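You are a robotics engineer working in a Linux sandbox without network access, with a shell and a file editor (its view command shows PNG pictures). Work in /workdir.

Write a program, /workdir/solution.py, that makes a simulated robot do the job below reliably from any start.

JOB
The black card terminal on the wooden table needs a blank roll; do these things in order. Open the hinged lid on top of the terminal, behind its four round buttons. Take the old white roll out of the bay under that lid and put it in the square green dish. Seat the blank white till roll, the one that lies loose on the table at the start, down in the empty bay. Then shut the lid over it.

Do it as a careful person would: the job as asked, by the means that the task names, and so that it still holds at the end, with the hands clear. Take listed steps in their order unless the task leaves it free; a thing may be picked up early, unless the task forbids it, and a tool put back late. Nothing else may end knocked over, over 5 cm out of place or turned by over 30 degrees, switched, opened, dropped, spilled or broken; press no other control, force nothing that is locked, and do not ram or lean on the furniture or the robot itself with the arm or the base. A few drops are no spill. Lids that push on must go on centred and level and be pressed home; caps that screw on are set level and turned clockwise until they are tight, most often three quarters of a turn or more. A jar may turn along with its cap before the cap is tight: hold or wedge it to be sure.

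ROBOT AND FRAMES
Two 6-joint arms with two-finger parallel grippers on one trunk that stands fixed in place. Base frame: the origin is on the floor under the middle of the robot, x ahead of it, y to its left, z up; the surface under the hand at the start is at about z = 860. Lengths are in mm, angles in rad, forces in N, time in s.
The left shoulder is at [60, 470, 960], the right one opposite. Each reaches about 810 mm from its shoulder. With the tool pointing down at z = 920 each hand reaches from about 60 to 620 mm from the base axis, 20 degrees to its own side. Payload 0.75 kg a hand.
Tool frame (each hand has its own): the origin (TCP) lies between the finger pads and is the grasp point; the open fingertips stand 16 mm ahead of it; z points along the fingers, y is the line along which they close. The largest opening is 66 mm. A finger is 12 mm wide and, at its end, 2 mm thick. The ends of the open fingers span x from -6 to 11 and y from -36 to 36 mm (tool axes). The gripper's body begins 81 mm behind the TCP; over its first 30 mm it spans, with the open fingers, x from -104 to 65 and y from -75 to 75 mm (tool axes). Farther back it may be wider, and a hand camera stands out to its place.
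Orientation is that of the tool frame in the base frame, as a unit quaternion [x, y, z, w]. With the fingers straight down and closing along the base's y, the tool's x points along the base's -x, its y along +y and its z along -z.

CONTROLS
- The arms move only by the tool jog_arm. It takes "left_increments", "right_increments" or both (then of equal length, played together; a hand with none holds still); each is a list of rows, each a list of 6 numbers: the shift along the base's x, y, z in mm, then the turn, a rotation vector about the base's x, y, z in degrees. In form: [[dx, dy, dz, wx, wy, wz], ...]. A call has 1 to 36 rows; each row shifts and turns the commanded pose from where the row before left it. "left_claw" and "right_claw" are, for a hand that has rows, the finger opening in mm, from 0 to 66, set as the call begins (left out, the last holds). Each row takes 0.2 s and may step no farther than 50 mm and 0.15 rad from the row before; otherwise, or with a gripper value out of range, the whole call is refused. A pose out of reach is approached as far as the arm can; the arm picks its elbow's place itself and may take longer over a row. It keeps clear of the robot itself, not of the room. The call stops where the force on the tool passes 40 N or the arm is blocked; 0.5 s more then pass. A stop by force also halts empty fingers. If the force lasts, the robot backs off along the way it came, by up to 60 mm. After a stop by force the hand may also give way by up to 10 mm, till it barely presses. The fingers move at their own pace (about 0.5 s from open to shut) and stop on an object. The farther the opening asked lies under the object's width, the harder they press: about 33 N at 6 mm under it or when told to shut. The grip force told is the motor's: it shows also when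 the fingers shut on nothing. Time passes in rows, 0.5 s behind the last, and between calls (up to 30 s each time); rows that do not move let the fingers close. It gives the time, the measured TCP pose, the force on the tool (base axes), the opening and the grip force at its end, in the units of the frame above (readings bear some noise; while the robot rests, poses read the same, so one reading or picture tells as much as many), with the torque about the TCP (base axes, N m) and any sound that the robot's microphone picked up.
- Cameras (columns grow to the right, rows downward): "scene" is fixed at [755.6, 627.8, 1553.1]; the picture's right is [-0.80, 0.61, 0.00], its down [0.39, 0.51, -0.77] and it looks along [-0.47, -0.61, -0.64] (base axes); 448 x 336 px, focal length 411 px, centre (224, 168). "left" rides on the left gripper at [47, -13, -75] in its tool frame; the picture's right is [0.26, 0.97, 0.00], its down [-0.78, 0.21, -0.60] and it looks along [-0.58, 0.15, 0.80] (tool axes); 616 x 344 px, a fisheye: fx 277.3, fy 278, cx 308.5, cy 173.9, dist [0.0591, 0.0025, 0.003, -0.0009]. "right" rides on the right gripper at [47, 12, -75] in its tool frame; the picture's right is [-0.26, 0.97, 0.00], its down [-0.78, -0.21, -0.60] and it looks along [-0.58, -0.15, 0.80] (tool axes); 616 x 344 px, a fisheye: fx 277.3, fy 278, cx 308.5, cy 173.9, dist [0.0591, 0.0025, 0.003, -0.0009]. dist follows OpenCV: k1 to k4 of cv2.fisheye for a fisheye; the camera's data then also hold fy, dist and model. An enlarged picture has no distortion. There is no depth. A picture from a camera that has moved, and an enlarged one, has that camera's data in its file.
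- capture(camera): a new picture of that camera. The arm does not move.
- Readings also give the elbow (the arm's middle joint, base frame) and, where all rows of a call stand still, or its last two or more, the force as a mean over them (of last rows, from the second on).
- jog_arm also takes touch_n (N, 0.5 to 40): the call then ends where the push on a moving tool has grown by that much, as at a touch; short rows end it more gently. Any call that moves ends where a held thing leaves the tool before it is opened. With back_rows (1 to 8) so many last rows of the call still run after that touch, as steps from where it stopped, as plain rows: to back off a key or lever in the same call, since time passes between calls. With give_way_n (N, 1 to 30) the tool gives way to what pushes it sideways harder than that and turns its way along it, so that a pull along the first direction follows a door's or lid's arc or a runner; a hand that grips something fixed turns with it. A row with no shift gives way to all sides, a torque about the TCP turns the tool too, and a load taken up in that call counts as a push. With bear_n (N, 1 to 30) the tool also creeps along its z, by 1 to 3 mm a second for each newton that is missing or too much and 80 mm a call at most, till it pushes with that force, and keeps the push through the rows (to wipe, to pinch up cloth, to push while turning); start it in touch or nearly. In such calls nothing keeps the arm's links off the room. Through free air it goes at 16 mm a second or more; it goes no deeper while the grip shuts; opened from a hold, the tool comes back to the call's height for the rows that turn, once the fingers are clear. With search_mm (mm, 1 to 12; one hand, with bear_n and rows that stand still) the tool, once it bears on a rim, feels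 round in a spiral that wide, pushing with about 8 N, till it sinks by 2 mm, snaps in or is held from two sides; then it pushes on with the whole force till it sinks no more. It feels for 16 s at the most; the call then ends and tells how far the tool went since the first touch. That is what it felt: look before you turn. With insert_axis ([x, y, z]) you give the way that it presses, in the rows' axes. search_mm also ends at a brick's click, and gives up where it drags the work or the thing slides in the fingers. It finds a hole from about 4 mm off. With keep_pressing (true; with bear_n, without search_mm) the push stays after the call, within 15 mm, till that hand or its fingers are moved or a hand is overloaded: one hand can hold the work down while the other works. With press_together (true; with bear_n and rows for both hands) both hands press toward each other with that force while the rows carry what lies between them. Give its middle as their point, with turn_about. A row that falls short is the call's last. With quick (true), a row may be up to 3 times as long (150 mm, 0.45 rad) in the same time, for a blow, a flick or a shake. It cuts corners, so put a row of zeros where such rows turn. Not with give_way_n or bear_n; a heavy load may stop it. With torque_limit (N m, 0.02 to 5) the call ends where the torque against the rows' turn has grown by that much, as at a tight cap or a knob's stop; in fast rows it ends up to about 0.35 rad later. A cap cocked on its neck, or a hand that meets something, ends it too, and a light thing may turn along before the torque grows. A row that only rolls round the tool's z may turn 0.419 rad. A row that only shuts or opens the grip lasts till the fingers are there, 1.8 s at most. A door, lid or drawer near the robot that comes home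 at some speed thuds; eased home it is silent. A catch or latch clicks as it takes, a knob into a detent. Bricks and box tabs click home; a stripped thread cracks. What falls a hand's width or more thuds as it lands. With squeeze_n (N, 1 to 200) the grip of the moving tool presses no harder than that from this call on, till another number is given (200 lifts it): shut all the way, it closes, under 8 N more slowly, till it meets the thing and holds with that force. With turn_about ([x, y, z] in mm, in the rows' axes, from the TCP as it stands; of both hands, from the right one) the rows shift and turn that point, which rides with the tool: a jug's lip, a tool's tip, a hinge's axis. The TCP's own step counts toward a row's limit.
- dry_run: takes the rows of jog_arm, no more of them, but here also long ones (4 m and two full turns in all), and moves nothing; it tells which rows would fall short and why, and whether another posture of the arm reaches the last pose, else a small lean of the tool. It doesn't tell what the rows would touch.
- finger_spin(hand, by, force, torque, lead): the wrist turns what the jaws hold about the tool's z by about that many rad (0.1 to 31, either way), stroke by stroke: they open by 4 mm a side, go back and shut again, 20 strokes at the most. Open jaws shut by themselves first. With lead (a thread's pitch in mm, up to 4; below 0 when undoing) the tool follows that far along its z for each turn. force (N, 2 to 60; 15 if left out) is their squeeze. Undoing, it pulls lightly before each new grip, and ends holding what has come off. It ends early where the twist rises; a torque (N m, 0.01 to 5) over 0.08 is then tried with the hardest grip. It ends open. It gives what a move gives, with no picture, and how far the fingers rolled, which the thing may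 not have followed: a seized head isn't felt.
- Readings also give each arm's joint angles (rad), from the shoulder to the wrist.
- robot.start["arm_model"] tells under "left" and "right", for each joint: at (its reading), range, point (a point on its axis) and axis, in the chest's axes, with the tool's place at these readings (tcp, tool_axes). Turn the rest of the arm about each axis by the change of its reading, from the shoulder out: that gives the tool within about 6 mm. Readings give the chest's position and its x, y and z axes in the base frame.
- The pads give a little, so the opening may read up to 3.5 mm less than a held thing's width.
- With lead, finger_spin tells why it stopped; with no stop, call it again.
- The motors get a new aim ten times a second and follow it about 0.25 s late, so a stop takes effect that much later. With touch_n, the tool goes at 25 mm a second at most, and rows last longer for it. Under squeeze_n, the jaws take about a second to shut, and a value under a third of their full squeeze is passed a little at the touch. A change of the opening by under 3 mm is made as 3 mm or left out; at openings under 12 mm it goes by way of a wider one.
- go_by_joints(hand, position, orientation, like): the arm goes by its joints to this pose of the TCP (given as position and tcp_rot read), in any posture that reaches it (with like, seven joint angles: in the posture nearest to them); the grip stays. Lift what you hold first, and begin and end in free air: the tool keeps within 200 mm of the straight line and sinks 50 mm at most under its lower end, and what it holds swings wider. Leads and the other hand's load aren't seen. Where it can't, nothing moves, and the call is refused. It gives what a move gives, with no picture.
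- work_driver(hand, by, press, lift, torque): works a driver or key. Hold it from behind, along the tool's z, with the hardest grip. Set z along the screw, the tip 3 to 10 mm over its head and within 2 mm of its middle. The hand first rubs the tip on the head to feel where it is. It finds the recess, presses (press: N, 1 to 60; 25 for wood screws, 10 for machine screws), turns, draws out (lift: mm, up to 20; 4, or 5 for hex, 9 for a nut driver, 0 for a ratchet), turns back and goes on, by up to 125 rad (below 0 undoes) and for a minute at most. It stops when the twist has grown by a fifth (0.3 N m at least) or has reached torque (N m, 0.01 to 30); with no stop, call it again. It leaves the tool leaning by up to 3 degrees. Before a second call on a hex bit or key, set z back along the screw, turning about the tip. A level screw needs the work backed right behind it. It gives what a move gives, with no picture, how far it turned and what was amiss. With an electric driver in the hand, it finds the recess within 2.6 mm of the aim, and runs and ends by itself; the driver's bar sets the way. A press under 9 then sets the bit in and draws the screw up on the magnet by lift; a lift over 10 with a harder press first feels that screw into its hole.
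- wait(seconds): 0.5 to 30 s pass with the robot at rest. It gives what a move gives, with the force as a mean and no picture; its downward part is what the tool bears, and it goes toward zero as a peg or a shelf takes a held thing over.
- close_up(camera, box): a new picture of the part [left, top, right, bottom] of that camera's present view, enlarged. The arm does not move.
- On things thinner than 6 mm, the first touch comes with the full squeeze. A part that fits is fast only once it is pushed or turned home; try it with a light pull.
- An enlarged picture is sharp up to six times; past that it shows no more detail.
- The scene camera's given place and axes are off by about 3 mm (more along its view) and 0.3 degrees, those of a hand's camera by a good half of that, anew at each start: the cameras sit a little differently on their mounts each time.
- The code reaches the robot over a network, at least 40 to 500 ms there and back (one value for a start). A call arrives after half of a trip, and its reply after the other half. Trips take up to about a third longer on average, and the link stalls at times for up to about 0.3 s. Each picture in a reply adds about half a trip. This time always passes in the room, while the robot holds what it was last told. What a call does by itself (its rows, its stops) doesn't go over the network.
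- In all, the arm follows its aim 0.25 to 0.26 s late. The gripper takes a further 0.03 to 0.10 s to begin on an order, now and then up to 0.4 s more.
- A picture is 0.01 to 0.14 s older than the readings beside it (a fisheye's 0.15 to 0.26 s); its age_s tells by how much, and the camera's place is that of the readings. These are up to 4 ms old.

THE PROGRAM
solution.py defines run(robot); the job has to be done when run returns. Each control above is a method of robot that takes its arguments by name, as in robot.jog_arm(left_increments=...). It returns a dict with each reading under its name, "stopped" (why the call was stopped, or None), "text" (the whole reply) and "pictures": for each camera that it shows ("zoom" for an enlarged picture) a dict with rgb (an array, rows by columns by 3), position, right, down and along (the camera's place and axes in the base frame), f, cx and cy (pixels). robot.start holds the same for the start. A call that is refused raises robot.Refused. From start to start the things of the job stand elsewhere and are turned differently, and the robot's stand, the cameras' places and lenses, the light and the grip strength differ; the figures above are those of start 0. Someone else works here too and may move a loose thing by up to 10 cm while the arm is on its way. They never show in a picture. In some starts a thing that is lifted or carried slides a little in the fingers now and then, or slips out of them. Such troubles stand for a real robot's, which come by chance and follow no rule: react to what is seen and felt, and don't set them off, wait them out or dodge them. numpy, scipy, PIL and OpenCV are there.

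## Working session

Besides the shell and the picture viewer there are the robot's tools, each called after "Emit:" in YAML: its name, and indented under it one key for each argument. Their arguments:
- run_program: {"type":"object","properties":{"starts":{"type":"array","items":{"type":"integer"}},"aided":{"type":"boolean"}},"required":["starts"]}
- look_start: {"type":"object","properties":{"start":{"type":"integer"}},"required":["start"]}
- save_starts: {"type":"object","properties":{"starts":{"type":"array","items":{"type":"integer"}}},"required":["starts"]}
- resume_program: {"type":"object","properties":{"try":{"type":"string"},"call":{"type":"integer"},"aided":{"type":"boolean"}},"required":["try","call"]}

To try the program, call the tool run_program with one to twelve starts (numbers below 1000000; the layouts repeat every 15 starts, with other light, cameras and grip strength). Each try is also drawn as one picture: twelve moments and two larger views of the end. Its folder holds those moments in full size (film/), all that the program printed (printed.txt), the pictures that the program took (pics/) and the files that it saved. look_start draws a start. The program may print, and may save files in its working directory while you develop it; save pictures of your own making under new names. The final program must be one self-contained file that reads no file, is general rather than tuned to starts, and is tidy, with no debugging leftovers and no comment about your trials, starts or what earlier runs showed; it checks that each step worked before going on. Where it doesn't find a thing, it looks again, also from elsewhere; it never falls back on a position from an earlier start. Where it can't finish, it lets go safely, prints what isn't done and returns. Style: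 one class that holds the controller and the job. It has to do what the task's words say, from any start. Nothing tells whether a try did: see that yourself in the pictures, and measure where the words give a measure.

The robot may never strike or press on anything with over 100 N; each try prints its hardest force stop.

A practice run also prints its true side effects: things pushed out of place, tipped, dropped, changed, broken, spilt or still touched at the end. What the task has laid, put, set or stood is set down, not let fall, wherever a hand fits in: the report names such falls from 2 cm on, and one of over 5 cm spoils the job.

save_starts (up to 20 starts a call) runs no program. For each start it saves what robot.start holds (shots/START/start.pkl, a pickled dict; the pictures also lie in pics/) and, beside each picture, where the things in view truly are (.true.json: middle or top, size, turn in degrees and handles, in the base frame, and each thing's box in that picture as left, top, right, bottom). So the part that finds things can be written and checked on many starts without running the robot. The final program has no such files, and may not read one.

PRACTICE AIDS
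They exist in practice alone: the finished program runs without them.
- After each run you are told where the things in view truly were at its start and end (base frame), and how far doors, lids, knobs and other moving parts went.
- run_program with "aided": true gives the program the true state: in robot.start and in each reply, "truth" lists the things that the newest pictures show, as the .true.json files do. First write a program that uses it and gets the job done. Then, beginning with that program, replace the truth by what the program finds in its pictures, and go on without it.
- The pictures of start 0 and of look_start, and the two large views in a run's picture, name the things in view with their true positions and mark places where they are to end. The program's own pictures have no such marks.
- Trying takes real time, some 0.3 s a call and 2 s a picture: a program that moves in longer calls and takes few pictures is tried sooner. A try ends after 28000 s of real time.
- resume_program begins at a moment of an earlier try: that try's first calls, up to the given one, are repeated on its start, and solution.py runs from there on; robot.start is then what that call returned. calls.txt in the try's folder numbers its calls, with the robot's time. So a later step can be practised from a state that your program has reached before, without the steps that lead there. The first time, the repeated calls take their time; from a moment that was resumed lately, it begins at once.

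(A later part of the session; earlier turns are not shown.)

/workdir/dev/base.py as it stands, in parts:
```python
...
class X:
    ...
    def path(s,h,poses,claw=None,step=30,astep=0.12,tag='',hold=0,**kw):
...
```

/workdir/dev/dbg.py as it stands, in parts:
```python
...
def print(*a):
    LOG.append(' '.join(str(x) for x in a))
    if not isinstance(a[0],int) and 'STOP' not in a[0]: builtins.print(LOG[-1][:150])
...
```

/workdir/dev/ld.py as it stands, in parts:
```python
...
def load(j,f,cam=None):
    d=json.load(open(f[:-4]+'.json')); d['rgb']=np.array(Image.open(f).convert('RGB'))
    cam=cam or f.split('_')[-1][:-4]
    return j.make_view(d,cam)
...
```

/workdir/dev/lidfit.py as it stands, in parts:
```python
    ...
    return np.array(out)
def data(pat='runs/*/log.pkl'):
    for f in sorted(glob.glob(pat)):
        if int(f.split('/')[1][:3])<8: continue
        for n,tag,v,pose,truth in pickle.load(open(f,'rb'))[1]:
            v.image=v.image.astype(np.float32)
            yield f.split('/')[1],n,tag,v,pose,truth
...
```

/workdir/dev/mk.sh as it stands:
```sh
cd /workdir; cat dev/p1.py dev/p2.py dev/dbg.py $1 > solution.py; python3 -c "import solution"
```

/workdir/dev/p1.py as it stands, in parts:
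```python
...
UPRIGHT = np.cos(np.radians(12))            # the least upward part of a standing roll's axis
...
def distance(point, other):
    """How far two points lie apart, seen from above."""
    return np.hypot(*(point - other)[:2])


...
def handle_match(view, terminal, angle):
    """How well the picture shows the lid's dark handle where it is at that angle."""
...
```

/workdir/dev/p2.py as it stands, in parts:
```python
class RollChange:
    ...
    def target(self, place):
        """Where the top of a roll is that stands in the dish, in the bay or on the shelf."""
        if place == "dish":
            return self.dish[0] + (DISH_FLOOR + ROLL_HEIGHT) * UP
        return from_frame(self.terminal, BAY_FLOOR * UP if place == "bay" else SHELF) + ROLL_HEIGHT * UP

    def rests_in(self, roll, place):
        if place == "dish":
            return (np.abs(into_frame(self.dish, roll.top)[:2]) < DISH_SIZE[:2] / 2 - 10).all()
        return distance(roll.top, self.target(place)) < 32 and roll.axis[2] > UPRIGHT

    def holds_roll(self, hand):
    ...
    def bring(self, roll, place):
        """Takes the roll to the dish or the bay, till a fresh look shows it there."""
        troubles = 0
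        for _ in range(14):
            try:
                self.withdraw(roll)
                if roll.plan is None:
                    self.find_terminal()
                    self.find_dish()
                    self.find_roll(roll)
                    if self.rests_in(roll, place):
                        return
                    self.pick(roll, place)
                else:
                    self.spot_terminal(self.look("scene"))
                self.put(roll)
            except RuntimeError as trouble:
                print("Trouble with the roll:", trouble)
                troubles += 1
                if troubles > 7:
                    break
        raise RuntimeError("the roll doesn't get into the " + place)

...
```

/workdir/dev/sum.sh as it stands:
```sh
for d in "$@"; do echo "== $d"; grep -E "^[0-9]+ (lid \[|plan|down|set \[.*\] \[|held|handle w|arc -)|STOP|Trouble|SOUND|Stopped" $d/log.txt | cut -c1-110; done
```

View /workdir/runs/025_start0/film.png

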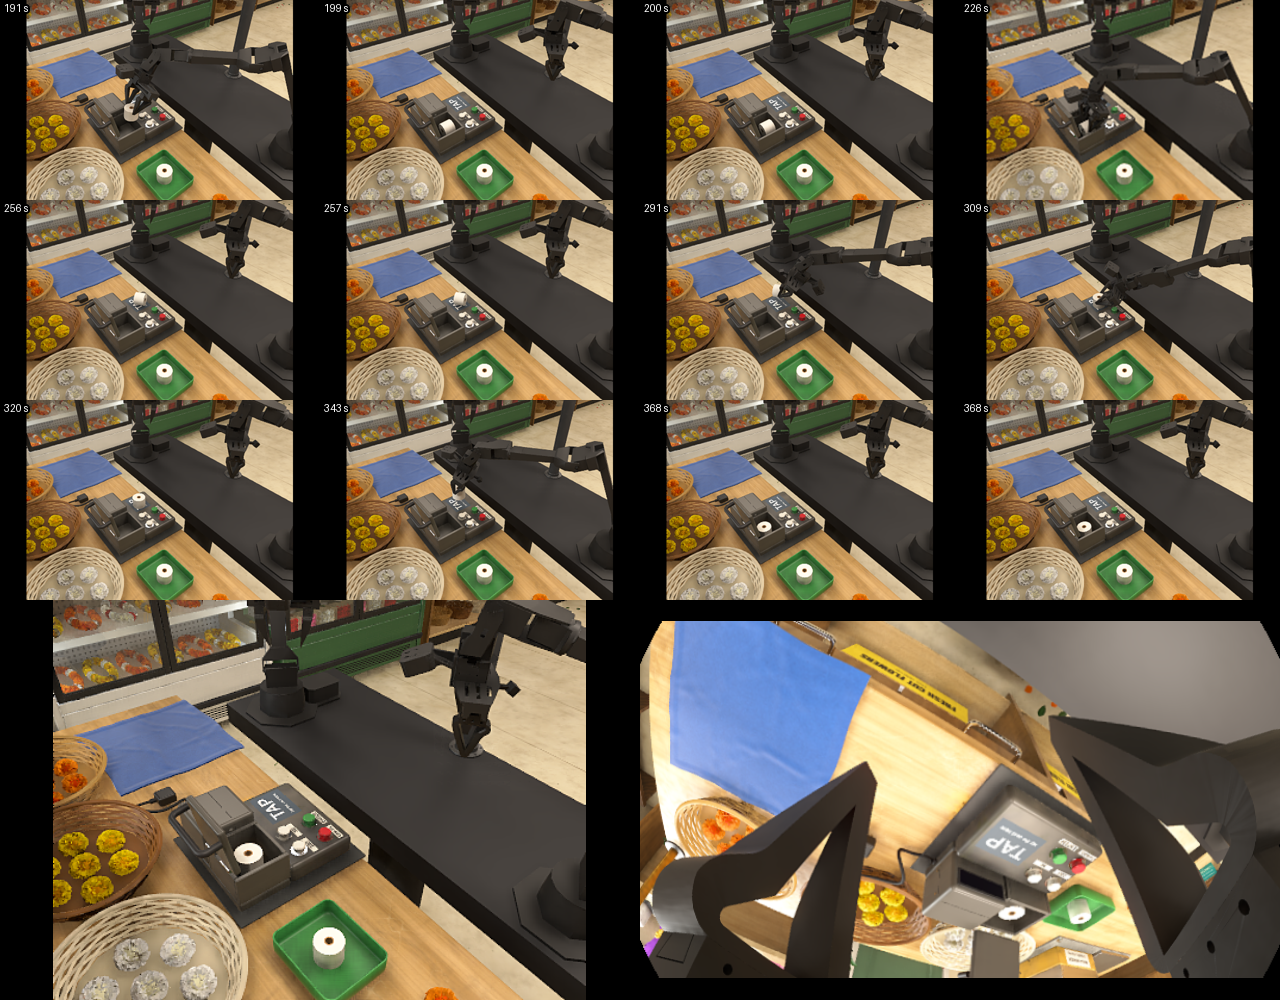

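```bash
cd /workdir && python3 - <<'E'
p=open('dev/p2.py').read()
p=p.replace('''        return distance(roll.top, self.target(place)) < 32 and roll.axis[2] > UPRIGHT
''','''        return distance(roll.top, self.target(place)) < 32
''')
p=p.replace('''                    if self.rests_in(roll, place):
                        return
''','''                    if self.rests_in(roll, place):
                        if place == "dish" or roll.axis[2] > UPRIGHT:
                            return
                        if troubles > 5:
                            print("Not done: the roll lies on its side in the bay and could not be stood up.")
                            return
''')
open('dev/p2.py','w').write(p)
E
sh dev/mk.sh; (timeout 550 python3 dev/e14.py 3 > dev/e14_3.txt 2>&1 &)
```

```text
(no output)
```

Emit:
run_program:
  starts: [3,5,6,7]

```text
start 3: the program ran to its end; ended at 283 s after 160 calls; force stops 0; side effects: none; picture: runs/026_start3/film.png
truly, at the start (base frame, mm): card terminal lid middle [494.0, 26.0, 962.0], turned to -0.0 degrees (shut 0.0, open 100.0); foam dish middle [413.0, 240.0, 877.0], turned -80.0 degrees; till roll middle [330.0, -253.0, 880.0], turned -168.0 degrees; card terminal enter button middle [345.0, 0.0, 921.0], slid to -0.0 (shut 0.0, open 6.0); card terminal cancel button middle [345.0, 50.0, 921.0], slid to -0.0 (shut 0.0, open 6.0); card terminal fifty button middle [405.0, 0.0, 921.0], slid to -0.0 (shut 0.0, open 6.0); card terminal hundred button middle [405.0, 50.0, 921.0], slid to -0.0 (shut 0.0, open 6.0); card terminal middle [425.0, -30.0, 915.0], turned -90.0 degrees; card terminal cord middle [546.0, -210.0, 898.0]; card terminal plug middle [530.0, -270.0, 881.0], turned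 90.0 degrees; marigold head middle [399.0, 400.0, 874.0], turned 90.0 degrees
truly, at the end (base frame, mm): card terminal lid middle [491.0, 31.0, 962.0], turned to -0.0 degrees (shut 0.0, open 100.0); till roll middle [414.0, 236.0, 884.0], turned -23.0 degrees; foam dish middle [413.0, 240.0, 877.0], turned -80.0 degrees; till roll middle [496.0, 27.0, 918.0], turned -106.0 degrees; card terminal cancel button middle [342.0, 52.0, 921.0], slid to -0.0 (shut 0.0, open 6.0); card terminal enter button middle [343.0, 2.0, 921.0], slid to -0.0 (shut 0.0, open 6.0); card terminal hundred button middle [402.0, 53.0, 921.0], slid to -0.0 (shut 0.0, open 6.0); card terminal fifty button middle [403.0, 3.0, 921.0], slid to -0.0 (shut 0.0, open 6.0); marigold head middle [399.0, 400.0, 874.0], turned 90.0 degrees; card terminal middle [423.0, -27.0, 915.0], turned -89.0 degrees; marigold head middle [380.0, 490.0, 874.0], turned 140.0 degrees; card terminal plug middle [530.0, -270.0, 881.0], turned 91.0 degrees; card terminal cord middle [546.0, -208.0, 898.0]
truly, parts that move: card terminal lid turns from 0 (shut) to 100 (open) degrees: -0 at the start, -0 to 100 on the way, -0 at the end; card terminal enter button slides from 0 (shut) to 6 (open) mm: -0 at the start, -0 to -0 on the way, -0 at the end; card terminal cancel button slides from 0 (shut) to 6 (open) mm: -0 at the start, -0 to -0 on the way, -0 at the end; card terminal fifty button slides from 0 (shut) to 6 (open) mm: -0 at the start, -0 to -0 on the way, -0 at the end; card terminal hundred button slides from 0 (shut) to 6 (open) mm: -0 at the start, -0 to -0 on the way, -0 at the end; garland table tissue drawer slides from 0 (shut) to 330 (open) mm: 0 at the start, 0 to 0 on the way, 0 at the end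; garland table hook drawer slides from 0 (shut) to 330 (open) mm: 0 at the start, 0 to 0 on the way, 0 at the end
Done: the old roll is in the dish, the blank one is in the bay, and the lid is shut.

start 5: the program ran to its end; ended at 319 s after 162 calls; force stops 0; side effects: none; picture: runs/026_start5/film.png
truly, at the start (base frame, mm): card terminal lid middle [494.0, 76.0, 962.0], turned to -0.0 degrees (shut 0.0, open 100.0); foam dish middle [391.0, 267.0, 877.0], turned -55.0 degrees; till roll middle [379.0, -271.0, 880.0], turned -79.0 degrees; card terminal cancel button middle [345.0, 100.0, 921.0], slid to -0.0 (shut 0.0, open 6.0); card terminal enter button middle [345.0, 50.0, 921.0], slid to -0.0 (shut 0.0, open 6.0); card terminal hundred button middle [405.0, 100.0, 921.0], slid to -0.0 (shut 0.0, open 6.0); card terminal fifty button middle [405.0, 50.0, 921.0], slid to -0.0 (shut 0.0, open 6.0); card terminal middle [425.0, 20.0, 915.0], turned -90.0 degrees; card terminal cord middle [546.0, -160.0, 898.0]; card terminal plug middle [530.0, -220.0, 881.0], turned 90.0 degrees; marigold head middle [399.0, 450.0, 874.0], turned 90.0 degrees
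truly, at the end (base frame, mm): card terminal lid middle [496.0, 76.0, 962.0], turned to -0.0 degrees (shut 0.0, open 100.0); till roll middle [393.0, 263.0, 884.0], turned -25.0 degrees; foam dish middle [392.0, 266.0, 877.0], turned -55.0 degrees; till roll middle [497.0, 75.0, 918.0], turned 1.0 degrees; card terminal roll bay top [499.0, 75.0, 898.0], turned -90.0 degrees; card terminal cancel button middle [347.0, 101.0, 921.0], slid to -0.0 (shut 0.0, open 6.0); card terminal enter button middle [347.0, 51.0, 921.0], slid to -0.0 (shut 0.0, open 6.0); card terminal hundred button middle [407.0, 101.0, 921.0], slid to -0.0 (shut 0.0, open 6.0); card terminal fifty button middle [407.0, 51.0, 921.0], slid to -0.0 (shut 0.0, open 6.0); marigold head middle [399.0, 450.0, 874.0], turned 90.0 degrees; card terminal middle [426.0, 21.0, 915.0], turned -90.0 degrees; card terminal plug middle [530.0, -220.0, 881.0], turned 90.0 degrees
truly, parts that move: card terminal lid turns from 0 (shut) to 100 (open) degrees: -0 at the start, -0 to 100 on the way, -0 at the end; card terminal cancel button slides from 0 (shut) to 6 (open) mm: -0 at the start, -0 to -0 on the way, -0 at the end; card terminal enter button slides from 0 (shut) to 6 (open) mm: -0 at the start, -0 to -0 on the way, -0 at the end; card terminal hundred button slides from 0 (shut) to 6 (open) mm: -0 at the start, -0 to -0 on the way, -0 at the end; card terminal fifty button slides from 0 (shut) to 6 (open) mm: -0 at the start, -0 to -0 on the way, -0 at the end; garland table tissue drawer slides from 0 (shut) to 330 (open) mm: 0 at the start, 0 to 0 on the way, 0 at the end; garland table hook drawer slides from 0 (shut) to 330 (open) mm: 0 at the start, 0 to 0 on the way, 0 at the end
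Done: the old roll is in the dish, the blank one is in the bay, and the lid is shut.

start 6: the program ran to its end; ended at 323 s after 179 calls; force stops 0; side effects: none; picture: runs/026_start6/film.png
truly, at the start (base frame, mm): card terminal lid middle [494.0, 126.0, 962.0], turned to -0.0 degrees (shut 0.0, open 100.0); foam dish middle [444.0, 318.0, 877.0], turned 105.0 degrees; till roll middle [356.0, -114.0, 880.0], turned 63.0 degrees; card terminal cancel button middle [345.0, 150.0, 921.0], slid to -0.0 (shut 0.0, open 6.0); card terminal enter button middle [345.0, 100.0, 921.0], slid to -0.0 (shut 0.0, open 6.0); card terminal hundred button middle [405.0, 150.0, 921.0], slid to -0.0 (shut 0.0, open 6.0); card terminal fifty button middle [405.0, 100.0, 921.0], slid to -0.0 (shut 0.0, open 6.0); card terminal middle [425.0, 70.0, 915.0], turned -90.0 degrees; microfibre cloth middle [439.0, -429.0, 863.0], its own corners [[613.0, -589.0, 863.0], [598.0, -267.0, 863.0], [276.0, -275.0, 861.0], [290.0, -598.0, 863.0]], 100% lying open; marigold head middle [399.0, 500.0, 874.0], turned 90.0 degrees
truly, at the end (base frame, mm): card terminal lid middle [495.0, 127.0, 962.0], turned to -0.0 degrees (shut 0.0, open 100.0); till roll middle [445.0, 320.0, 884.0], turned -17.0 degrees; foam dish middle [445.0, 317.0, 877.0], turned 105.0 degrees; till roll middle [498.0, 127.0, 918.0], turned 121.0 degrees; card terminal roll bay top [498.0, 125.0, 898.0], turned -90.0 degrees; card terminal cancel button middle [346.0, 151.0, 921.0], slid to -0.0 (shut 0.0, open 6.0); card terminal enter button middle [346.0, 101.0, 921.0], slid to -0.0 (shut 0.0, open 6.0); card terminal hundred button middle [406.0, 150.0, 921.0], slid to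 -0.0 (shut 0.0, open 6.0); card terminal fifty button middle [406.0, 100.0, 921.0], slid to -0.0 (shut 0.0, open 6.0); card terminal middle [426.0, 70.0, 915.0], turned -90.0 degrees; microfibre cloth middle [439.0, -429.0, 863.0], its own corners [[613.0, -589.0, 863.0], [598.0, -267.0, 863.0], [276.0, -275.0, 861.0], [290.0, -598.0, 863.0]], 100% lying open; marigold head middle [399.0, 500.0, 874.0], turned 90.0 degrees; card terminal plug middle [530.0, -170.0, 881.0], turned 90.0 degrees
truly, parts that move: card terminal lid turns from 0 (shut) to 100 (open) degrees: -0 at the start, -0 to 100 on the way, -0 at the end; card terminal cancel button slides from 0 (shut) to 6 (open) mm: -0 at the start, -0 to -0 on the way, -0 at the end; card terminal enter button slides from 0 (shut) to 6 (open) mm: -0 at the start, -0 to -0 on the way, -0 at the end; card terminal hundred button slides from 0 (shut) to 6 (open) mm: -0 at the start, -0 to -0 on the way, -0 at the end; card terminal fifty button slides from 0 (shut) to 6 (open) mm: -0 at the start, -0 to -0 on the way, -0 at the end; garland table tissue drawer slides from 0 (shut) to 330 (open) mm: 0 at the start, 0 to 0 on the way, 0 at the end; garland table hook drawer slides from 0 (shut) to 330 (open) mm: 0 at the start, 0 to 0 on the way, 0 at the end; garland table seed drawer slides from 0 (shut) to 330 (open) mm: 0 at the start, 0 to 0 on the way, 0 at the end
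Trouble with the roll: the roll isn't where it was
Done: the old roll is in the dish, the blank one is in the bay, and the lid is shut.

start 7: the program ran to its end; ended at 306 s after 177 calls; force stops 0; side effects: none; picture: runs/026_start7/film.png
truly, at the start (base frame, mm): card terminal lid middle [494.0, 26.0, 962.0], turned to -0.0 degrees (shut 0.0, open 100.0); foam dish middle [432.0, 245.0, 877.0], turned -151.0 degrees; till roll middle [437.0, -249.0, 880.0], turned -176.0 degrees; card terminal enter button middle [345.0, 0.0, 921.0], slid to -0.0 (shut 0.0, open 6.0); card terminal cancel button middle [345.0, 50.0, 921.0], slid to -0.0 (shut 0.0, open 6.0); card terminal fifty button middle [405.0, 0.0, 921.0], slid to -0.0 (shut 0.0, open 6.0); card terminal hundred button middle [405.0, 50.0, 921.0], slid to -0.0 (shut 0.0, open 6.0); card terminal middle [425.0, -30.0, 915.0], turned -90.0 degrees; card terminal cord middle [546.0, -210.0, 898.0]; card terminal plug middle [530.0, -270.0, 881.0], turned 90.0 degrees; marigold head middle [399.0, 400.0, 874.0], turned 90.0 degrees
truly, at the end (base frame, mm): card terminal lid middle [490.0, 32.0, 962.0], turned to -0.0 degrees (shut 0.0, open 100.0); till roll middle [437.0, 242.0, 884.0], turned -23.0 degrees; foam dish middle [432.0, 244.0, 877.0], turned -151.0 degrees; till roll middle [494.0, 29.0, 918.0], turned -100.0 degrees; card terminal cancel button middle [341.0, 52.0, 921.0], slid to -0.0 (shut 0.0, open 6.0); card terminal enter button middle [342.0, 2.0, 921.0], slid to -0.0 (shut 0.0, open 6.0); card terminal hundred button middle [401.0, 54.0, 921.0], slid to -0.0 (shut 0.0, open 6.0); card terminal fifty button middle [402.0, 4.0, 921.0], slid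 to -0.0 (shut 0.0, open 6.0); card terminal middle [423.0, -26.0, 915.0], turned -89.0 degrees; card terminal plug middle [530.0, -270.0, 881.0], turned 90.0 degrees; card terminal cord middle [546.0, -207.0, 898.0]
truly, parts that move: card terminal lid turns from 0 (shut) to 100 (open) degrees: -0 at the start, -0 to 99.9 on the way, -0 at the end; card terminal enter button slides from 0 (shut) to 6 (open) mm: -0 at the start, -0 to -0 on the way, -0 at the end; card terminal cancel button slides from 0 (shut) to 6 (open) mm: -0 at the start, -0 to -0 on the way, -0 at the end; card terminal fifty button slides from 0 (shut) to 6 (open) mm: -0 at the start, -0 to -0 on the way, -0 at the end; card terminal hundred button slides from 0 (shut) to 6 (open) mm: -0 at the start, -0 to -0 on the way, -0 at the end; garland table tissue drawer slides from 0 (shut) to 330 (open) mm: 0 at the start, 0 to 0 on the way, 0 at the end; garland table hook drawer slides from 0 (shut) to 330 (open) mm: 0 at the start, 0 to 0 on the way, 0 at the end
Trouble with the roll: the roll has been moved
Done: the old roll is in the dish, the blank one is in the bay, and the lid is shut.
```

```bash
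cd /workdir && sh dev/sum.sh runs/026_start*; cat dev/e14_3.txt
```

```text
== runs/026_start3
9 lid [ 0. -2.] 0.47 0.29
16 handle width 8.2
26 lid [93.6 98. ] 0.33 0.23
31 plan left dish [ 27.  27. -12.] 50.0 -0.2
48 down [ 0.6 -0.6  0.8] [-9.3, 8.8, 3.8]
55 held left True [-0.3  1.4 -0.3] [-0.   0.3  0. ] 47.5
60 set [ 0.3 -1.7 -1. ] [2.6, -0.2, 10.9]
73 plan right shelf [12. 12. 42.] 50.0 13.8
88 down [-3.2 -2.3 -3. ] [1.1, 0.3, 4.9]
93 held right True [ 0.2  0.6 -0.5] [-0.2  0.1  0. ] 49.0
98 set [1.2 1.1 1.4] [3.6, 6.8, 15.8]
106 plan left bay [ 30.  30. -60.] 50.0 -2.0
119 down [-0.7  1.1 -0.9] [2.5, -4.5, 7.2]
124 held left True [-2.1  1.1  0.7] [-0.   0.7  0. ] 48.0
129 set [ 1.  -0.3  1.1] [-4.3, 4.6, 6.7]
139 lid [93.6 98. ] 0.32 0.24
146 handle width 13.0
150 arc -6 [-33.9  50.8 120.8] F [-0.6, 2.1, 3.7] w 8.1 
155 lid [ 0. -1.] 0.49 0.28
== runs/026_start5
9 lid [ 0. -2.] 0.37 0.34
16 handle width 9.0
26 lid [95.1 97. ] 0.31 0.28
31 plan left dish [27. 27. -6.] 50.0 -1.2
48 down [ 0.3 -0.6  2.7] [-1.3, 1.7, -5.4]
55 held left True [-1.6 -1.8 -0.7] [ 0.1 -0.1 -0.1] 48.6
60 set [ 2.3 -1.6  0.5] [-1.5, -1.9, 12.9]
73 plan right shelf [12. 12. 30.] 50.0 13.7
88 down [-1.6 -1.  -0. ] [13.4, 6.3, -2.3]
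93 held right True [ 0.3  2.3 -1.3] [-0.6  0.7  0.1] 48.0
98 set [-0.8  0.6  2.2] [3.5, 3.4, 11.7]
106 plan left bay [ 27.  27. -60.] 50.0 -1.0
119 down [1.2 1.9 0.7] [0.2, -2.8, 6.6]
124 held left True [-0.2 -1.8 -0.6] [ 0.   0.3 -0. ] 48.6
129 set [ 0.9 -0.8  0.3] [5.2, -9.6, 12.5]
139 lid [95.1 97. ] 0.31 0.29
147 handle width 14.4
151 arc -6 [-32.1  52.9 126. ] F [6.2, 2.1, 6.4] w 10.2 
157 lid [ 0. -1.] 0.37 0.32
== runs/026_start6
9 lid [0. 0.] 0.35 0.18
16 handle width 8.8
26 lid [93.7 99. ] 0.39 0.16
31 plan left dish [27. 27. -6.] 50.0 -0.3
48 down [2.5 0.7 5.2] [-6.4, 6.9, -4.3]
55 held left True [-1.3 -0.6 -0.8] [-0.2  0.2  0.1] 48.3
60 set [ 2.2 -0.3  0.1] [1.2, -1.2, 13.4]
73 plan left bay [ 30.  30. -66.] 50.0 -1.4
Trouble with the roll: the roll isn't where it was
90 plan right shelf [21. 21. 42.] 50.0 13.2
103 down [-0.1  0.8 -0.8] [-0.1, -1.0, 6.5]
108 held right True [-0.2  0.3 -0.2] [ 0.2 -0.1 -0.1] 47.5
113 set [0.8 0.  2.8] [-6.4, -10.2, 3.4]
121 plan left bay [ 27.  27. -54.] 50.0 -1.0
134 down [ 1.4 -0.5  1. ] [0.8, -1.5, 6.0]
139 held left True [-1.3 -0.7  1. ] [ 0.3  0.2 -0.1] 48.5
144 set [0.5 0.1 1.4] [6.1, -8.5, 15.6]
154 lid [93.7 99. ] 0.39 0.15
165 handle width 13.0
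169 arc -6 [-32.8  51.7 124.3] F [4.5, 0.8, 5.9] w 9.4 
174 lid [0. 0.] 0.35 0.17
== runs/026_start7
9 lid [0. 0.] 0.37 0.18
18 handle width 8.8
28 lid [95.1 94. ] 0.32 0.24
33 plan left dish [27. 27. -6.] 50.0 -0.9
48 down [-0.   1.4 -0.8] [2.4, -5.0, 5.5]
55 held left True [-0.2  0.7  0.1] [ 0. -0. -0.] 48.3
60 set [ 1.7 -0.5  1. ] [-4.8, 5.6, 11.6]
73 plan right shelf [12. 12. 30.] 50.0 13.8
86 down [1.  0.8 0.7] [2.4, 1.4, 6.7]
91 held right True [-0.8  0.1 -0.2] [-0.1  0.2  0. ] 47.9
96 set [1.7 0.8 3.8] [2.6, 2.7, 12.2]
104 plan left bay [ 30.  30. -60.] 50.0 -2.4
Trouble with the roll: the roll has been moved
120 plan left bay [ 30.  30. -60.] 50.0 -2.6
135 down [-0.5  1.2 -0.7] [7.3, -10.6, -2.5]
140 held left True [ 0.3  0.4 -0.4] [-0.1  0.2  0.1] 48.6
145 set [ 1.3 -0.   1.2] [4.0, -7.5, 14.9]
155 lid [95.1 99. ] 0.32 0.22
162 handle width 10.2
166 arc -6 [-35.2  51.  119.6] F [-6.1, 5.3, 2.7] w 7.5 
  STOP 167 None ["the arm can: row 1 (row 1: the arm can't take that pose from this posture; short by 0.0 mm a
172 lid [ 0. -2.] 0.37 0.26
table 0 right shelf [ -45.   45. -180.   54.] 50.0 11.6 7 ok miss 0 wrist 0.21
table 45 right shelf [12. 12. 37. 54.] 50.0 7.8 4 ok miss 0 wrist 0.80
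table 90 right shelf [-45.  45. -90.  54.] 50.0 11.2 6 ok miss 0 wrist 0.21
table 135 right shelf [-40.  50. 135. -24.] 50.0 10.2 7 ok miss 0 wrist 1.07
near 0 right shelf [12. 12.  8. 54.] 50.0 7.4 5 ok miss 0 wrist 0.93
near 45 right shelf [12. 12. 37. 54.] 50.0 7.8 4 ok miss 0 wrist 0.88
near 90 right shelf [-45.  45. -90.  54.] 50.0 11.2 5 ok miss 0 wrist 0.21
near 135 right shelf [-40.  50. -45. -24.] 50.0 9.7 5 ok miss 0 wrist 1.07
pad 0 right shelf [ -45.   45. -180.   54.] 50.0 11.2 6 ok miss 0 wrist 0.21
pad 45 right shelf [ -45.   45. -135.   54.] 50.0 12.0 5 ok miss 0 wrist 0.21
pad 90 left shelf [-35.  55.  90. -72.] 50.0 10.6 6 ok miss 0 wrist 0.26
pad 135 left shelf [-35.  55. 135. -72.] 50.0 12.5 6 ok miss 0 wrist 0.26
bay 0 left shelf [ 27.  27.  -8. -60.] 50.0 -8.7 1 ok miss 0 wrist 0.98
bay 45 left shelf [ 24.  24. -45. -60.] 40.0 -1.3 1 ok miss 0 wrist 1.01
bay 90 left shelf [ 30.  30. -10. -60.] 40.0 -1.7 1 ok miss 0 wrist 0.91
bay 135 right shelf [27. 27. 55. 54.] 40.0 -6.6 1 ok miss 0 wrist 0.77
left 0 left dish [ 12.  12. -80. -36.] 40.0 7.3 1 ok miss 0 wrist 0.85
left 45 left dish [ 12.  12. -55. -36.] 40.0 7.4 2 ok miss 0 wrist 0.82
left 90 left dish [ 12.  12. -82. -36.] 50.0 7.2 2 ok miss 0 wrist 0.85
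left 135 left dish [ 12.  12. -53. -36.] 50.0 1.9 2 ok miss 0 wrist 0.78
```

Emit:
run_program:
  starts: [10,11,13,14]

```text
start 10: the program ran to its end; ended at 324 s after 188 calls; force stops 0; side effects: none; picture: runs/027_start10/film.png
truly, at the start (base frame, mm): card terminal lid middle [544.0, 26.0, 962.0], turned to -0.0 degrees (shut 0.0, open 100.0); foam dish middle [517.0, 253.0, 877.0], turned 153.0 degrees; till roll middle [424.0, -320.0, 880.0], turned 69.0 degrees; card terminal enter button middle [395.0, 0.0, 921.0], slid to -0.0 (shut 0.0, open 6.0); card terminal cancel button middle [395.0, 50.0, 921.0], slid to -0.0 (shut 0.0, open 6.0); card terminal fifty button middle [455.0, 0.0, 921.0], slid to -0.0 (shut 0.0, open 6.0); card terminal hundred button middle [455.0, 50.0, 921.0], slid to -0.0 (shut 0.0, open 6.0); card terminal middle [475.0, -30.0, 915.0], turned -90.0 degrees; card terminal cord middle [596.0, -210.0, 898.0]; marigold head middle [449.0, 400.0, 874.0], turned 90.0 degrees; card terminal plug middle [580.0, -270.0, 881.0], turned 90.0 degrees
truly, at the end (base frame, mm): card terminal lid middle [543.0, 29.0, 962.0], turned to -0.0 degrees (shut 0.0, open 100.0); till roll middle [521.0, 252.0, 884.0], turned 19.0 degrees; foam dish middle [520.0, 252.0, 877.0], turned 153.0 degrees; till roll middle [547.0, 28.0, 918.0], turned 102.0 degrees; card terminal cancel button middle [394.0, 51.0, 921.0], slid to -0.0 (shut 0.0, open 6.0); card terminal enter button middle [394.0, 1.0, 921.0], slid to -0.0 (shut 0.0, open 6.0); card terminal hundred button middle [454.0, 52.0, 921.0], slid to -0.0 (shut 0.0, open 6.0); marigold head middle [449.0, 400.0, 874.0], turned 90.0 degrees; card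 terminal fifty button middle [454.0, 2.0, 921.0], slid to -0.0 (shut 0.0, open 6.0); marigold head middle [430.0, 490.0, 874.0], turned 140.0 degrees; card terminal middle [474.0, -28.0, 915.0], turned -90.0 degrees
truly, parts that move: card terminal lid turns from 0 (shut) to 100 (open) degrees: -0 at the start, -0 to 100 on the way, -0 at the end; card terminal enter button slides from 0 (shut) to 6 (open) mm: -0 at the start, -0 to -0 on the way, -0 at the end; card terminal cancel button slides from 0 (shut) to 6 (open) mm: -0 at the start, -0 to -0 on the way, -0 at the end; card terminal fifty button slides from 0 (shut) to 6 (open) mm: -0 at the start, -0 to -0 on the way, -0 at the end; card terminal hundred button slides from 0 (shut) to 6 (open) mm: -0 at the start, -0 to -0 on the way, -0 at the end; garland table tissue drawer slides from 0 (shut) to 330 (open) mm: 0 at the start, 0 to 0 on the way, 0 at the end; garland table hook drawer slides from 0 (shut) to 330 (open) mm: 0 at the start, 0 to 0 on the way, 0 at the end
Trouble with the roll: something is in the way
  SOUND 177 heard: thud
Done: the old roll is in the dish, the blank one is in the bay, and the lid is shut.

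start 11: the program ran to its end; ended at 302 s after 159 calls; force stops 0; side effects: none; picture: runs/027_start11/film.png
truly, at the start (base frame, mm): card terminal lid middle [494.0, 76.0, 962.0], turned to -0.0 degrees (shut 0.0, open 100.0); foam dish middle [408.0, 293.0, 877.0], turned 48.0 degrees; till roll middle [388.0, -203.0, 880.0], turned 82.0 degrees; card terminal cancel button middle [345.0, 100.0, 921.0], slid to -0.0 (shut 0.0, open 6.0); card terminal enter button middle [345.0, 50.0, 921.0], slid to -0.0 (shut 0.0, open 6.0); card terminal hundred button middle [405.0, 100.0, 921.0], slid to -0.0 (shut 0.0, open 6.0); card terminal fifty button middle [405.0, 50.0, 921.0], slid to -0.0 (shut 0.0, open 6.0); microfibre cloth middle [439.0, -479.0, 863.0], its own corners [[613.0, -639.0, 863.0], [598.0, -317.0, 863.0], [276.0, -325.0, 861.0], [290.0, -648.0, 863.0]], 100% lying open; card terminal middle [425.0, 20.0, 915.0], turned -90.0 degrees; card terminal plug middle [530.0, -220.0, 881.0], turned 90.0 degrees; marigold head middle [399.0, 450.0, 874.0], turned 90.0 degrees
truly, at the end (base frame, mm): card terminal lid middle [490.0, 82.0, 962.0], turned to -0.0 degrees (shut 0.0, open 100.0); till roll middle [413.0, 295.0, 884.0], turned -24.0 degrees; foam dish middle [411.0, 292.0, 877.0], turned 48.0 degrees; till roll middle [492.0, 79.0, 918.0], turned 155.0 degrees; card terminal cancel button middle [340.0, 101.0, 921.0], slid to -0.0 (shut 0.0, open 6.0); card terminal enter button middle [342.0, 51.0, 921.0], slid to -0.0 (shut 0.0, open 6.0); card terminal hundred button middle [400.0, 103.0, 921.0], slid to -0.0 (shut 0.0, open 6.0); card terminal fifty button middle [402.0, 53.0, 921.0], slid to -0.0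 (shut 0.0, open 6.0); marigold head middle [399.0, 450.0, 874.0], turned 90.0 degrees; card terminal middle [422.0, 23.0, 915.0], turned -89.0 degrees; card terminal plug middle [530.0, -220.0, 881.0], turned 91.0 degrees; microfibre cloth middle [439.0, -479.0, 863.0], its own corners [[613.0, -639.0, 863.0], [598.0, -317.0, 863.0], [276.0, -325.0, 861.0], [290.0, -648.0, 863.0]], 100% lying open
truly, parts that move: card terminal lid turns from 0 (shut) to 100 (open) degrees: -0 at the start, -0 to 100 on the way, -0 at the end; card terminal cancel button slides from 0 (shut) to 6 (open) mm: -0 at the start, -0 to -0 on the way, -0 at the end; card terminal enter button slides from 0 (shut) to 6 (open) mm: -0 at the start, -0 to -0 on the way, -0 at the end; card terminal hundred button slides from 0 (shut) to 6 (open) mm: -0 at the start, -0 to -0 on the way, -0 at the end; card terminal fifty button slides from 0 (shut) to 6 (open) mm: -0 at the start, -0 to -0 on the way, -0 at the end; garland table tissue drawer slides from 0 (shut) to 330 (open) mm: 0 at the start, 0 to 0 on the way, 0 at the end; garland table hook drawer slides from 0 (shut) to 330 (open) mm: 0 at the start, 0 to 0 on the way, 0 at the end
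Done: the old roll is in the dish, the blank one is in the bay, and the lid is shut.

start 13: the program ran to its end; ended at 327 s after 162 calls; force stops 0; side effects: none; picture: runs/027_start13/film.png
truly, at the start (base frame, mm): card terminal lid middle [494.0, 76.0, 962.0], turned to -0.0 degrees (shut 0.0, open 100.0); foam dish middle [396.0, 290.0, 877.0], turned -19.0 degrees; till roll middle [350.0, -257.0, 880.0], turned -128.0 degrees; card terminal cancel button middle [345.0, 100.0, 921.0], slid to -0.0 (shut 0.0, open 6.0); card terminal hundred button middle [405.0, 100.0, 921.0], slid to -0.0 (shut 0.0, open 6.0); card terminal enter button middle [345.0, 50.0, 921.0], slid to -0.0 (shut 0.0, open 6.0); card terminal fifty button middle [405.0, 50.0, 921.0], slid to -0.0 (shut 0.0, open 6.0); microfibre cloth middle [439.0, -479.0, 863.0], its own corners [[613.0, -639.0, 863.0], [598.0, -317.0, 863.0], [276.0, -325.0, 861.0], [290.0, -648.0, 863.0]], 100% lying open; card terminal middle [425.0, 20.0, 915.0], turned -90.0 degrees; marigold head middle [399.0, 450.0, 874.0], turned 90.0 degrees; card terminal plug middle [530.0, -220.0, 881.0], turned 90.0 degrees
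truly, at the end (base frame, mm): card terminal lid middle [488.0, 83.0, 962.0], turned to -0.0 degrees (shut 0.0, open 100.0); till roll middle [394.0, 286.0, 884.0], turned -31.0 degrees; foam dish middle [398.0, 289.0, 877.0], turned -19.0 degrees; till roll middle [490.0, 81.0, 918.0], turned -84.0 degrees; card terminal cancel button middle [338.0, 102.0, 921.0], slid to -0.0 (shut 0.0, open 6.0); card terminal enter button middle [340.0, 52.0, 921.0], slid to -0.0 (shut 0.0, open 6.0); card terminal hundred button middle [398.0, 104.0, 921.0], slid to -0.0 (shut 0.0, open 6.0); card terminal fifty button middle [400.0, 54.0, 921.0], slid to -0.0 (shut 0.0, open 6.0); marigold head middle [399.0, 450.0, 874.0], turned 90.0 degrees; card terminal middle [421.0, 25.0, 915.0], turned -88.0 degrees; card terminal plug middle [530.0, -220.0, 881.0], turned 91.0 degrees; marigold head middle [380.0, 540.0, 874.0], turned 140.0 degrees; microfibre cloth middle [439.0, -479.0, 863.0], its own corners [[613.0, -639.0, 863.0], [598.0, -317.0, 863.0], [276.0, -325.0, 861.0], [290.0, -648.0, 863.0]], 100% lying open; card terminal cord middle [546.0, -156.0, 898.0]
truly, parts that move: card terminal lid turns from 0 (shut) to 100 (open) degrees: -0 at the start, -0 to 100 on the way, -0 at the end; card terminal cancel button slides from 0 (shut) to 6 (open) mm: -0 at the start, -0 to -0 on the way, -0 at the end; card terminal hundred button slides from 0 (shut) to 6 (open) mm: -0 at the start, -0 to -0 on the way, -0 at the end; card terminal enter button slides from 0 (shut) to 6 (open) mm: -0 at the start, -0 to -0 on the way, -0 at the end; card terminal fifty button slides from 0 (shut) to 6 (open) mm: -0 at the start, -0 to -0 on the way, -0 at the end; garland table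 tissue drawer slides from 0 (shut) to 330 (open) mm: 0 at the start, 0 to 0 on the way, 0 at the end; garland table hook drawer slides from 0 (shut) to 330 (open) mm: 0 at the start, 0 to 0 on the way, 0 at the end
Done: the old roll is in the dish, the blank one is in the bay, and the lid is shut.

start 14: the program ran to its end; ended at 351 s after 157 calls; force stops 0; side effects: none; picture: runs/027_start14/film.png
truly, at the start (base frame, mm): card terminal lid middle [494.0, 76.0, 962.0], turned to -0.0 degrees (shut 0.0, open 100.0); foam dish middle [439.0, 261.0, 877.0], turned 84.0 degrees; till roll middle [344.0, -220.0, 880.0], turned -148.0 degrees; card terminal enter button middle [345.0, 50.0, 921.0], slid to -0.0 (shut 0.0, open 6.0); card terminal cancel button middle [345.0, 100.0, 921.0], slid to -0.0 (shut 0.0, open 6.0); card terminal fifty button middle [405.0, 50.0, 921.0], slid to -0.0 (shut 0.0, open 6.0); card terminal hundred button middle [405.0, 100.0, 921.0], slid to -0.0 (shut 0.0, open 6.0); card terminal middle [425.0, 20.0, 915.0], turned -90.0 degrees; card terminal cord middle [546.0, -160.0, 898.0]; card terminal plug middle [530.0, -220.0, 881.0], turned 90.0 degrees; marigold head middle [399.0, 450.0, 874.0], turned 90.0 degrees
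truly, at the end (base frame, mm): card terminal lid middle [493.0, 78.0, 962.0], turned to -0.0 degrees (shut 0.0, open 100.0); till roll middle [439.0, 260.0, 884.0], turned 12.0 degrees; foam dish middle [441.0, 260.0, 877.0], turned 84.0 degrees; till roll middle [497.0, 76.0, 918.0], turned -118.0 degrees; card terminal roll bay top [496.0, 77.0, 898.0], turned -90.0 degrees; card terminal cancel button middle [344.0, 101.0, 921.0], slid to -0.0 (shut 0.0, open 6.0); card terminal enter button middle [344.0, 51.0, 921.0], slid to -0.0 (shut 0.0, open 6.0); card terminal hundred button middle [404.0, 101.0, 921.0], slid to -0.0 (shut 0.0, open 6.0); card terminal fifty button middle [404.0, 51.0, 921.0], slid to -0.0 (shut 0.0, open 6.0); marigold head middle [399.0, 450.0, 874.0], turned 90.0 degrees; card terminal middle [424.0, 21.0, 915.0], turned -90.0 degrees; card terminal plug middle [530.0, -220.0, 881.0], turned 90.0 degrees
truly, parts that move: card terminal lid turns from 0 (shut) to 100 (open) degrees: -0 at the start, -0 to 100 on the way, -0 at the end; card terminal enter button slides from 0 (shut) to 6 (open) mm: -0 at the start, -0 to -0 on the way, -0 at the end; card terminal cancel button slides from 0 (shut) to 6 (open) mm: -0 at the start, -0 to -0 on the way, -0 at the end; card terminal fifty button slides from 0 (shut) to 6 (open) mm: -0 at the start, -0 to -0 on the way, -0 at the end; card terminal hundred button slides from 0 (shut) to 6 (open) mm: -0 at the start, -0 to -0 on the way, -0 at the end; garland table tissue drawer slides from 0 (shut) to 330 (open) mm: 0 at the start, 0 to 0 on the way, 0 at the end; garland table hook drawer slides from 0 (shut) to 330 (open) mm: 0 at the start, 0 to 0 on the way, 0 at the end
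Done: the old roll is in the dish, the blank one is in the bay, and the lid is shut.
```

```bash
cd /workdir && sh dev/sum.sh runs/027_start10 runs/027_start1[134] | grep -v -E "held|plan"; echo; sed -n '/^33 plan/,/^80/p' runs/027_start10/log.txt | cut -c1-150 | head -5; grep -n -B14 -A22 "Trouble" runs/027_start10/log.txt | cut -c1-150; grep -B8 -A3 Trouble runs/026_start[67]/log.txt | cut -c1-170
```

```text
== runs/027_start10
9 lid [0. 2.] 0.52 0.47
16 handle width 9.3
26 lid [ 94.9 100. ] 0.35 0.31
Trouble with the roll: something is in the way
72 down [-0.9  1.5 -1.5] [-17.7, 18.1, -5.0]
84 set [ 2.8 -1.5  2.4] [-0.9, -0.8, 13.4]
110 down [-0.8  1.4  1.6] [3.1, 1.8, 7.8]
120 set [0.1 1.9 2.4] [7.3, 11.1, 17.5]
146 down [ 0.4  1.5 -5.4] [6.3, -10.5, -1.9]
156 set [0.3 1.  3.7] [-20.0, 21.7, -2.2]
166 lid [ 94.9 100. ] 0.35 0.32
173 handle width 14.2
  SOUND 177 heard: thud
178 arc -6 [-34.2  49.1 119.7] F [-1.3, 2.1, 0.8] w 8.9 
183 lid [0. 2.] 0.53 0.47
== runs/027_start11
9 lid [ 0. -1.] 0.51 0.44
16 handle width 9.4
26 lid [ 95.5 100. ] 0.27 0.26
48 down [2. 0. 1.] [0.0, -0.7, -8.5]
60 set [ 3.  -1.6  1.9] [0.3, 0.0, 17.3]
87 down [1.8 1.5 1.7] [-10.9, -7.8, -0.8]
97 set [2.3 1.  2.5] [9.7, 10.1, 16.6]
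118 down [-0.4  0.5 -1.2] [2.1, -0.8, 5.7]
128 set [0.4 0.6 0.4] [7.1, -11.8, 14.8]
138 lid [95.5 79. ] 0.26 0.27
145 handle width 13.3
149 arc -6 [-34.4  53.1 119.9] F [2.8, 2.5, 3.1] w 8.8 
154 lid [0. 0.] 0.51 0.45
== runs/027_start13
9 lid [0. 1.] 0.55 0.18
16 handle width 9.5
26 lid [ 97.7 101. ] 0.56 0.2
50 down [ 1.5 -0.2  4.5] [-3.3, 3.2, -6.8]
62 set [ 2.  -1.9  0.9] [-0.8, 1.4, 15.7]
89 down [ 1.1 -0.2  1.6] [-5.2, -4.6, -2.7]
99 set [0.7 1.6 2.6] [3.2, 0.8, 13.2]
120 down [ 0.1 -0.1  0.3] [1.2, -1.3, 6.5]
130 set [0.8 0.2 1.3] [-8.3, 7.3, 6.3]
140 lid [ 97.7 101. ] 0.56 0.2
147 handle width 12.9
151 arc -6 [-35.4  53.3 117.6] F [1.2, 1.6, 5.0] w 8.2 
157 lid [0. 1.] 0.55 0.17
== runs/027_start14
9 lid [0. 2.] 0.47 0.26
16 handle width 11.5
26 lid [ 96.6 100. ] 0.34 0.22
46 down [-0.7  0.6 -1.3] [0.2, 1.0, 5.9]
58 set [ 1.8 -1.6  0.4] [4.0, -0.6, 14.0]
84 down [ 0.5 -0.8  0.2] [1.1, 2.6, 6.6]
94 set [0.8 0.2 1.6] [6.5, 10.8, 17.1]
115 down [-0.7 -1.3  0.3] [2.2, -3.5, 5.9]
125 set [1.6 0.  0.7] [-8.9, 9.1, 4.3]
135 lid [ 96.6 100. ] 0.34 0.21
142 handle width 14.3
146 arc -6 [-34.   52.7 121. ] F [1.9, 2.0, 5.7] w 9.4 
152 lid [0. 2.] 0.46 0.25

12-19 arc 90 [ 71.   46.2 187.7] F [-28.4, 11.1, 3.0] w 9.9 
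13-20 arc 99 [ 82.7  46.  184.1] F [-22.6, 9.8, 4.6] w 11.8 
14-26 terminal [546.9  19.4 858.7] -0.3 215 0.94
15-26 lid [ 94.9 100. ] 0.35 0.31
16-26 lid state [-379.6  219.7  283.2] F [5.5, -10.4, 7.3] w 65.9 
17-28 terminal [546.9  19.4 858.6] -0.3 216 0.94
18-29 dish [514. 244. 860.] 0.93
19-31 spot scene 40.0 [546.9  19.4 938. ] (array([-0.7, -0.2, -1. ]), [-0.0, 0.0, 1.0])
20-31 plan left dish [ 27.  27. -42.] 50.0 -3.3
21-33 sight left dp [-0.8 -2.9  1.5] dR [-0.   0.5 -0. ] [174.0, 0.97]
22-36 roll left [0.4 1.  1.4] [-0.0, 0.0, 1.0]
23-39 roll left [ 0.3 -0.4 -0.1] [-0.0, 0.0, 1.0]
24-42 roll left [-0.   0.3  0. ] [-0.0, -0.0, 1.0]
25-43 above [ 4.9 -0.2  7.1] [-0.   0.7 79.3]
26:Trouble with the roll: something is in the way
27-52 terminal [546.9  19.3 858.6] -0.3 215 0.94
28-53 dish [514. 244. 860.] 0.93
29-55 spot scene 40.0 [546.9  20.1 938. ] (array([-0.8, -1.2, -1.4]), [-0.0, 0.0, 1.0])
30-55 plan left dish [ 27.  27. -42.] 50.0 -3.3
31-57 sight left dp [-0.4 -2.7  1.6] dR [-0.   0.6 -0. ] [171.0, 0.97]
32-60 roll left [0.9 1.4 1.5] [0.0, 0.0, 1.0]
33-63 roll left [ 0.4 -0.2 -0.1] [-0.0, -0.0, 1.0]
34-66 roll left [ 0.  0. -0.] [-0.0, 0.0, 1.0]
35-67 above [1.6 0.9 2.1] [ 0.5  0.8 79.4]
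36-72 down [-0.9  1.5 -1.5] [-17.7, 18.1, -5.0]
37-74 lifted [-37.3  22.  147.5] F [20.5, -18.9, 3.9] w 47.7 
38-77 dish [518. 250. 860.] 0.64
39-79 held left True [-0.4 -0.7 -0. ] [-0.2  0.4  0.1] 47.7
40-84 set [ 2.8 -1.5  2.4] [-0.9, -0.8, 13.4]
41-84 set [-28.8 230.6  51.8] F [-0.9, -0.8, 13.4] w 47.7 
42-89 terminal [546.8  19.3 858.6] -0.3 216 0.94
43-90 dish [518. 244. 860.] 0.77
44-92 spot scene 40.0 [518.9 246.5 900. ] (array([ 1.3, -0.1,  1.1]), [-0.0, 0.0, 1.0])
45-94 terminal [546.8  19.3 858.5] -0.3 216 0.94
46-95 dish [518. 244. 860.] 0.77
47-97 spot scene 40.0 [ 421.9 -325.5  900. ] (array([0.1, 0.1, 0.6]), [0.0, -0.0, 1.0])
48-97 plan right shelf [12. 12. 24.] 50.0 13.8
runs/026_start6/log.txt-68 spot scene 40.0 [444.4 313.7 900. ] (array([0.5, 0.2, 1.8]), [-0.0, 0.0, 1.0])
runs/026_start6/log.txt-70 terminal [497.7 120.6 863.1] -0.1 234 1.0
runs/026_start6/log.txt-71 dish [446. 312. 860.] 0.79
runs/026_start6/log.txt-73 spot scene 40.0 [ 356.2 -121.7  900. ] (array([0. , 0.1, 1.2]), [0.0, 0.0, 1.0])
runs/026_start6/log.txt-73 plan left bay [ 30.  30. -66.] 50.0 -1.4
runs/026_start6/log.txt-75 sight left dp [-1.7 -5.3  1.7] dR [-0.9 -0.  -2.2] [173.0, 0.97]
runs/026_start6/log.txt-78 roll left [-2.   2.5 -1.2] [0.01, 0.0, 1.0]
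runs/026_start6/log.txt-0 lying 13 0.15 0.77 [ 373.1 -151.2  892.3] [-0.35, 0.86, -0.36]
runs/026_start6/log.txt:Trouble with the roll: the roll isn't where it was
runs/026_start6/log.txt-87 terminal [497.7 120.7 863.4] -0.1 234 1.0
runs/026_start6/log.txt-88 dish [446. 312. 860.] 0.79
runs/026_start6/log.txt-90 spot scene 40.0 [ 348.3 -213.1  900. ] (array([0.4, 0.4, 1. ]), [0.0, 0.0, 1.0])
--
runs/026_start7/log.txt-96 set [-130.1  -86.8   94.3] F [2.6, 2.7, 12.2] w 47.9 
runs/026_start7/log.txt-101 terminal [490.9  25.5 865.9] -0.1 208 0.88
runs/026_start7/log.txt-102 dish [424. 240. 860.] 0.84
runs/026_start7/log.txt-104 spot scene 40.0 [357.5 -75.6 951.2] (array([-0.1,  3.3,  2.8]), [0.0, 0.0, 1.0])
runs/026_start7/log.txt-104 plan left bay [ 30.  30. -60.] 50.0 -2.4
runs/026_start7/log.txt-106 sight left dp [-11.7  -2.9   5.4] dR [-0.8 -1.2 -2.3] [145.0, 0.8]
runs/026_start7/log.txt-109 roll left [-0.3  1.3 -0.5] [0.01, -0.0, 1.0]
runs/026_start7/log.txt-112 roll left [ 19.  -24.1  -0.3] [0.0, 0.0, 1.0]
runs/026_start7/log.txt:Trouble with the roll: the roll has been moved
runs/026_start7/log.txt-117 terminal [491.   25.7 866. ] -0.0 215 0.91
runs/026_start7/log.txt-118 dish [424. 240. 860.] 0.84
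runs/026_start7/log.txt-120 spot scene 40.0 [376.1 -99.1 951.2] (array([-0.2,  1.4,  1.7]), [0.0, 0.0, 1.0])
```

```bash
cd /workdir && cat > dev/e16.py <<'E'
import sys,pickle,glob,re
sys.path.insert(0,'/workdir')
import numpy as np, solution as S
import matplotlib; matplotlib.use('Agg')
import matplotlib.pyplot as plt
runs=sorted(glob.glob('runs/026_*')+glob.glob('runs/027_*')+glob.glob('runs/017_*')+glob.glob('runs/013_*'))
fig,ax=plt.subplots(4,4,figsize=(18,12)); ax=ax.ravel()
ang=np.arange(-3,104)
for a,r in zip(ax,runs):
    try: moves,kept=pickle.load(open(r+'/log.pkl','rb'))
    except Exception as e: print(r,e); continue
    lids=[int(l.split()[0]) for l in open(r+'/log.txt') if re.match(r'\d+ lid \[',l)]
    for i,n in enumerate(lids):
        k=[k for k in kept if k[1]=='terminal' and k[0]<=n][-1]
        v=k[2]; v.image=v.image.astype(np.float32)
        if i in(0,1): a.plot(ang,[S.handle_match(v,k[3],np.radians(x)) for x in ang],'br'[i])
        if i in (0,2):
            k=[k for k in kept if k[1]=='sight' and k[0]>=n][0]
            v=k[2]; v.image=v.image.astype(np.float32)
            a.plot(ang,[S.handle_match(v,k[3],np.radians(x)) for x in ang],'c--' if i==0 else 'm--')
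    a.set_title(r)
plt.tight_layout(); plt.savefig('dev/m.png',dpi=80)
E
python3 dev/e16.py
```

```text
Traceback (most recent call last):
  File "/workdir/dev/e16.py", line 4, in <module>
    import matplotlib; matplotlib.use('Agg')
    ^^^^^^^^^^^^^^^^^
ModuleNotFoundError: No module named 'matplotlib'
```

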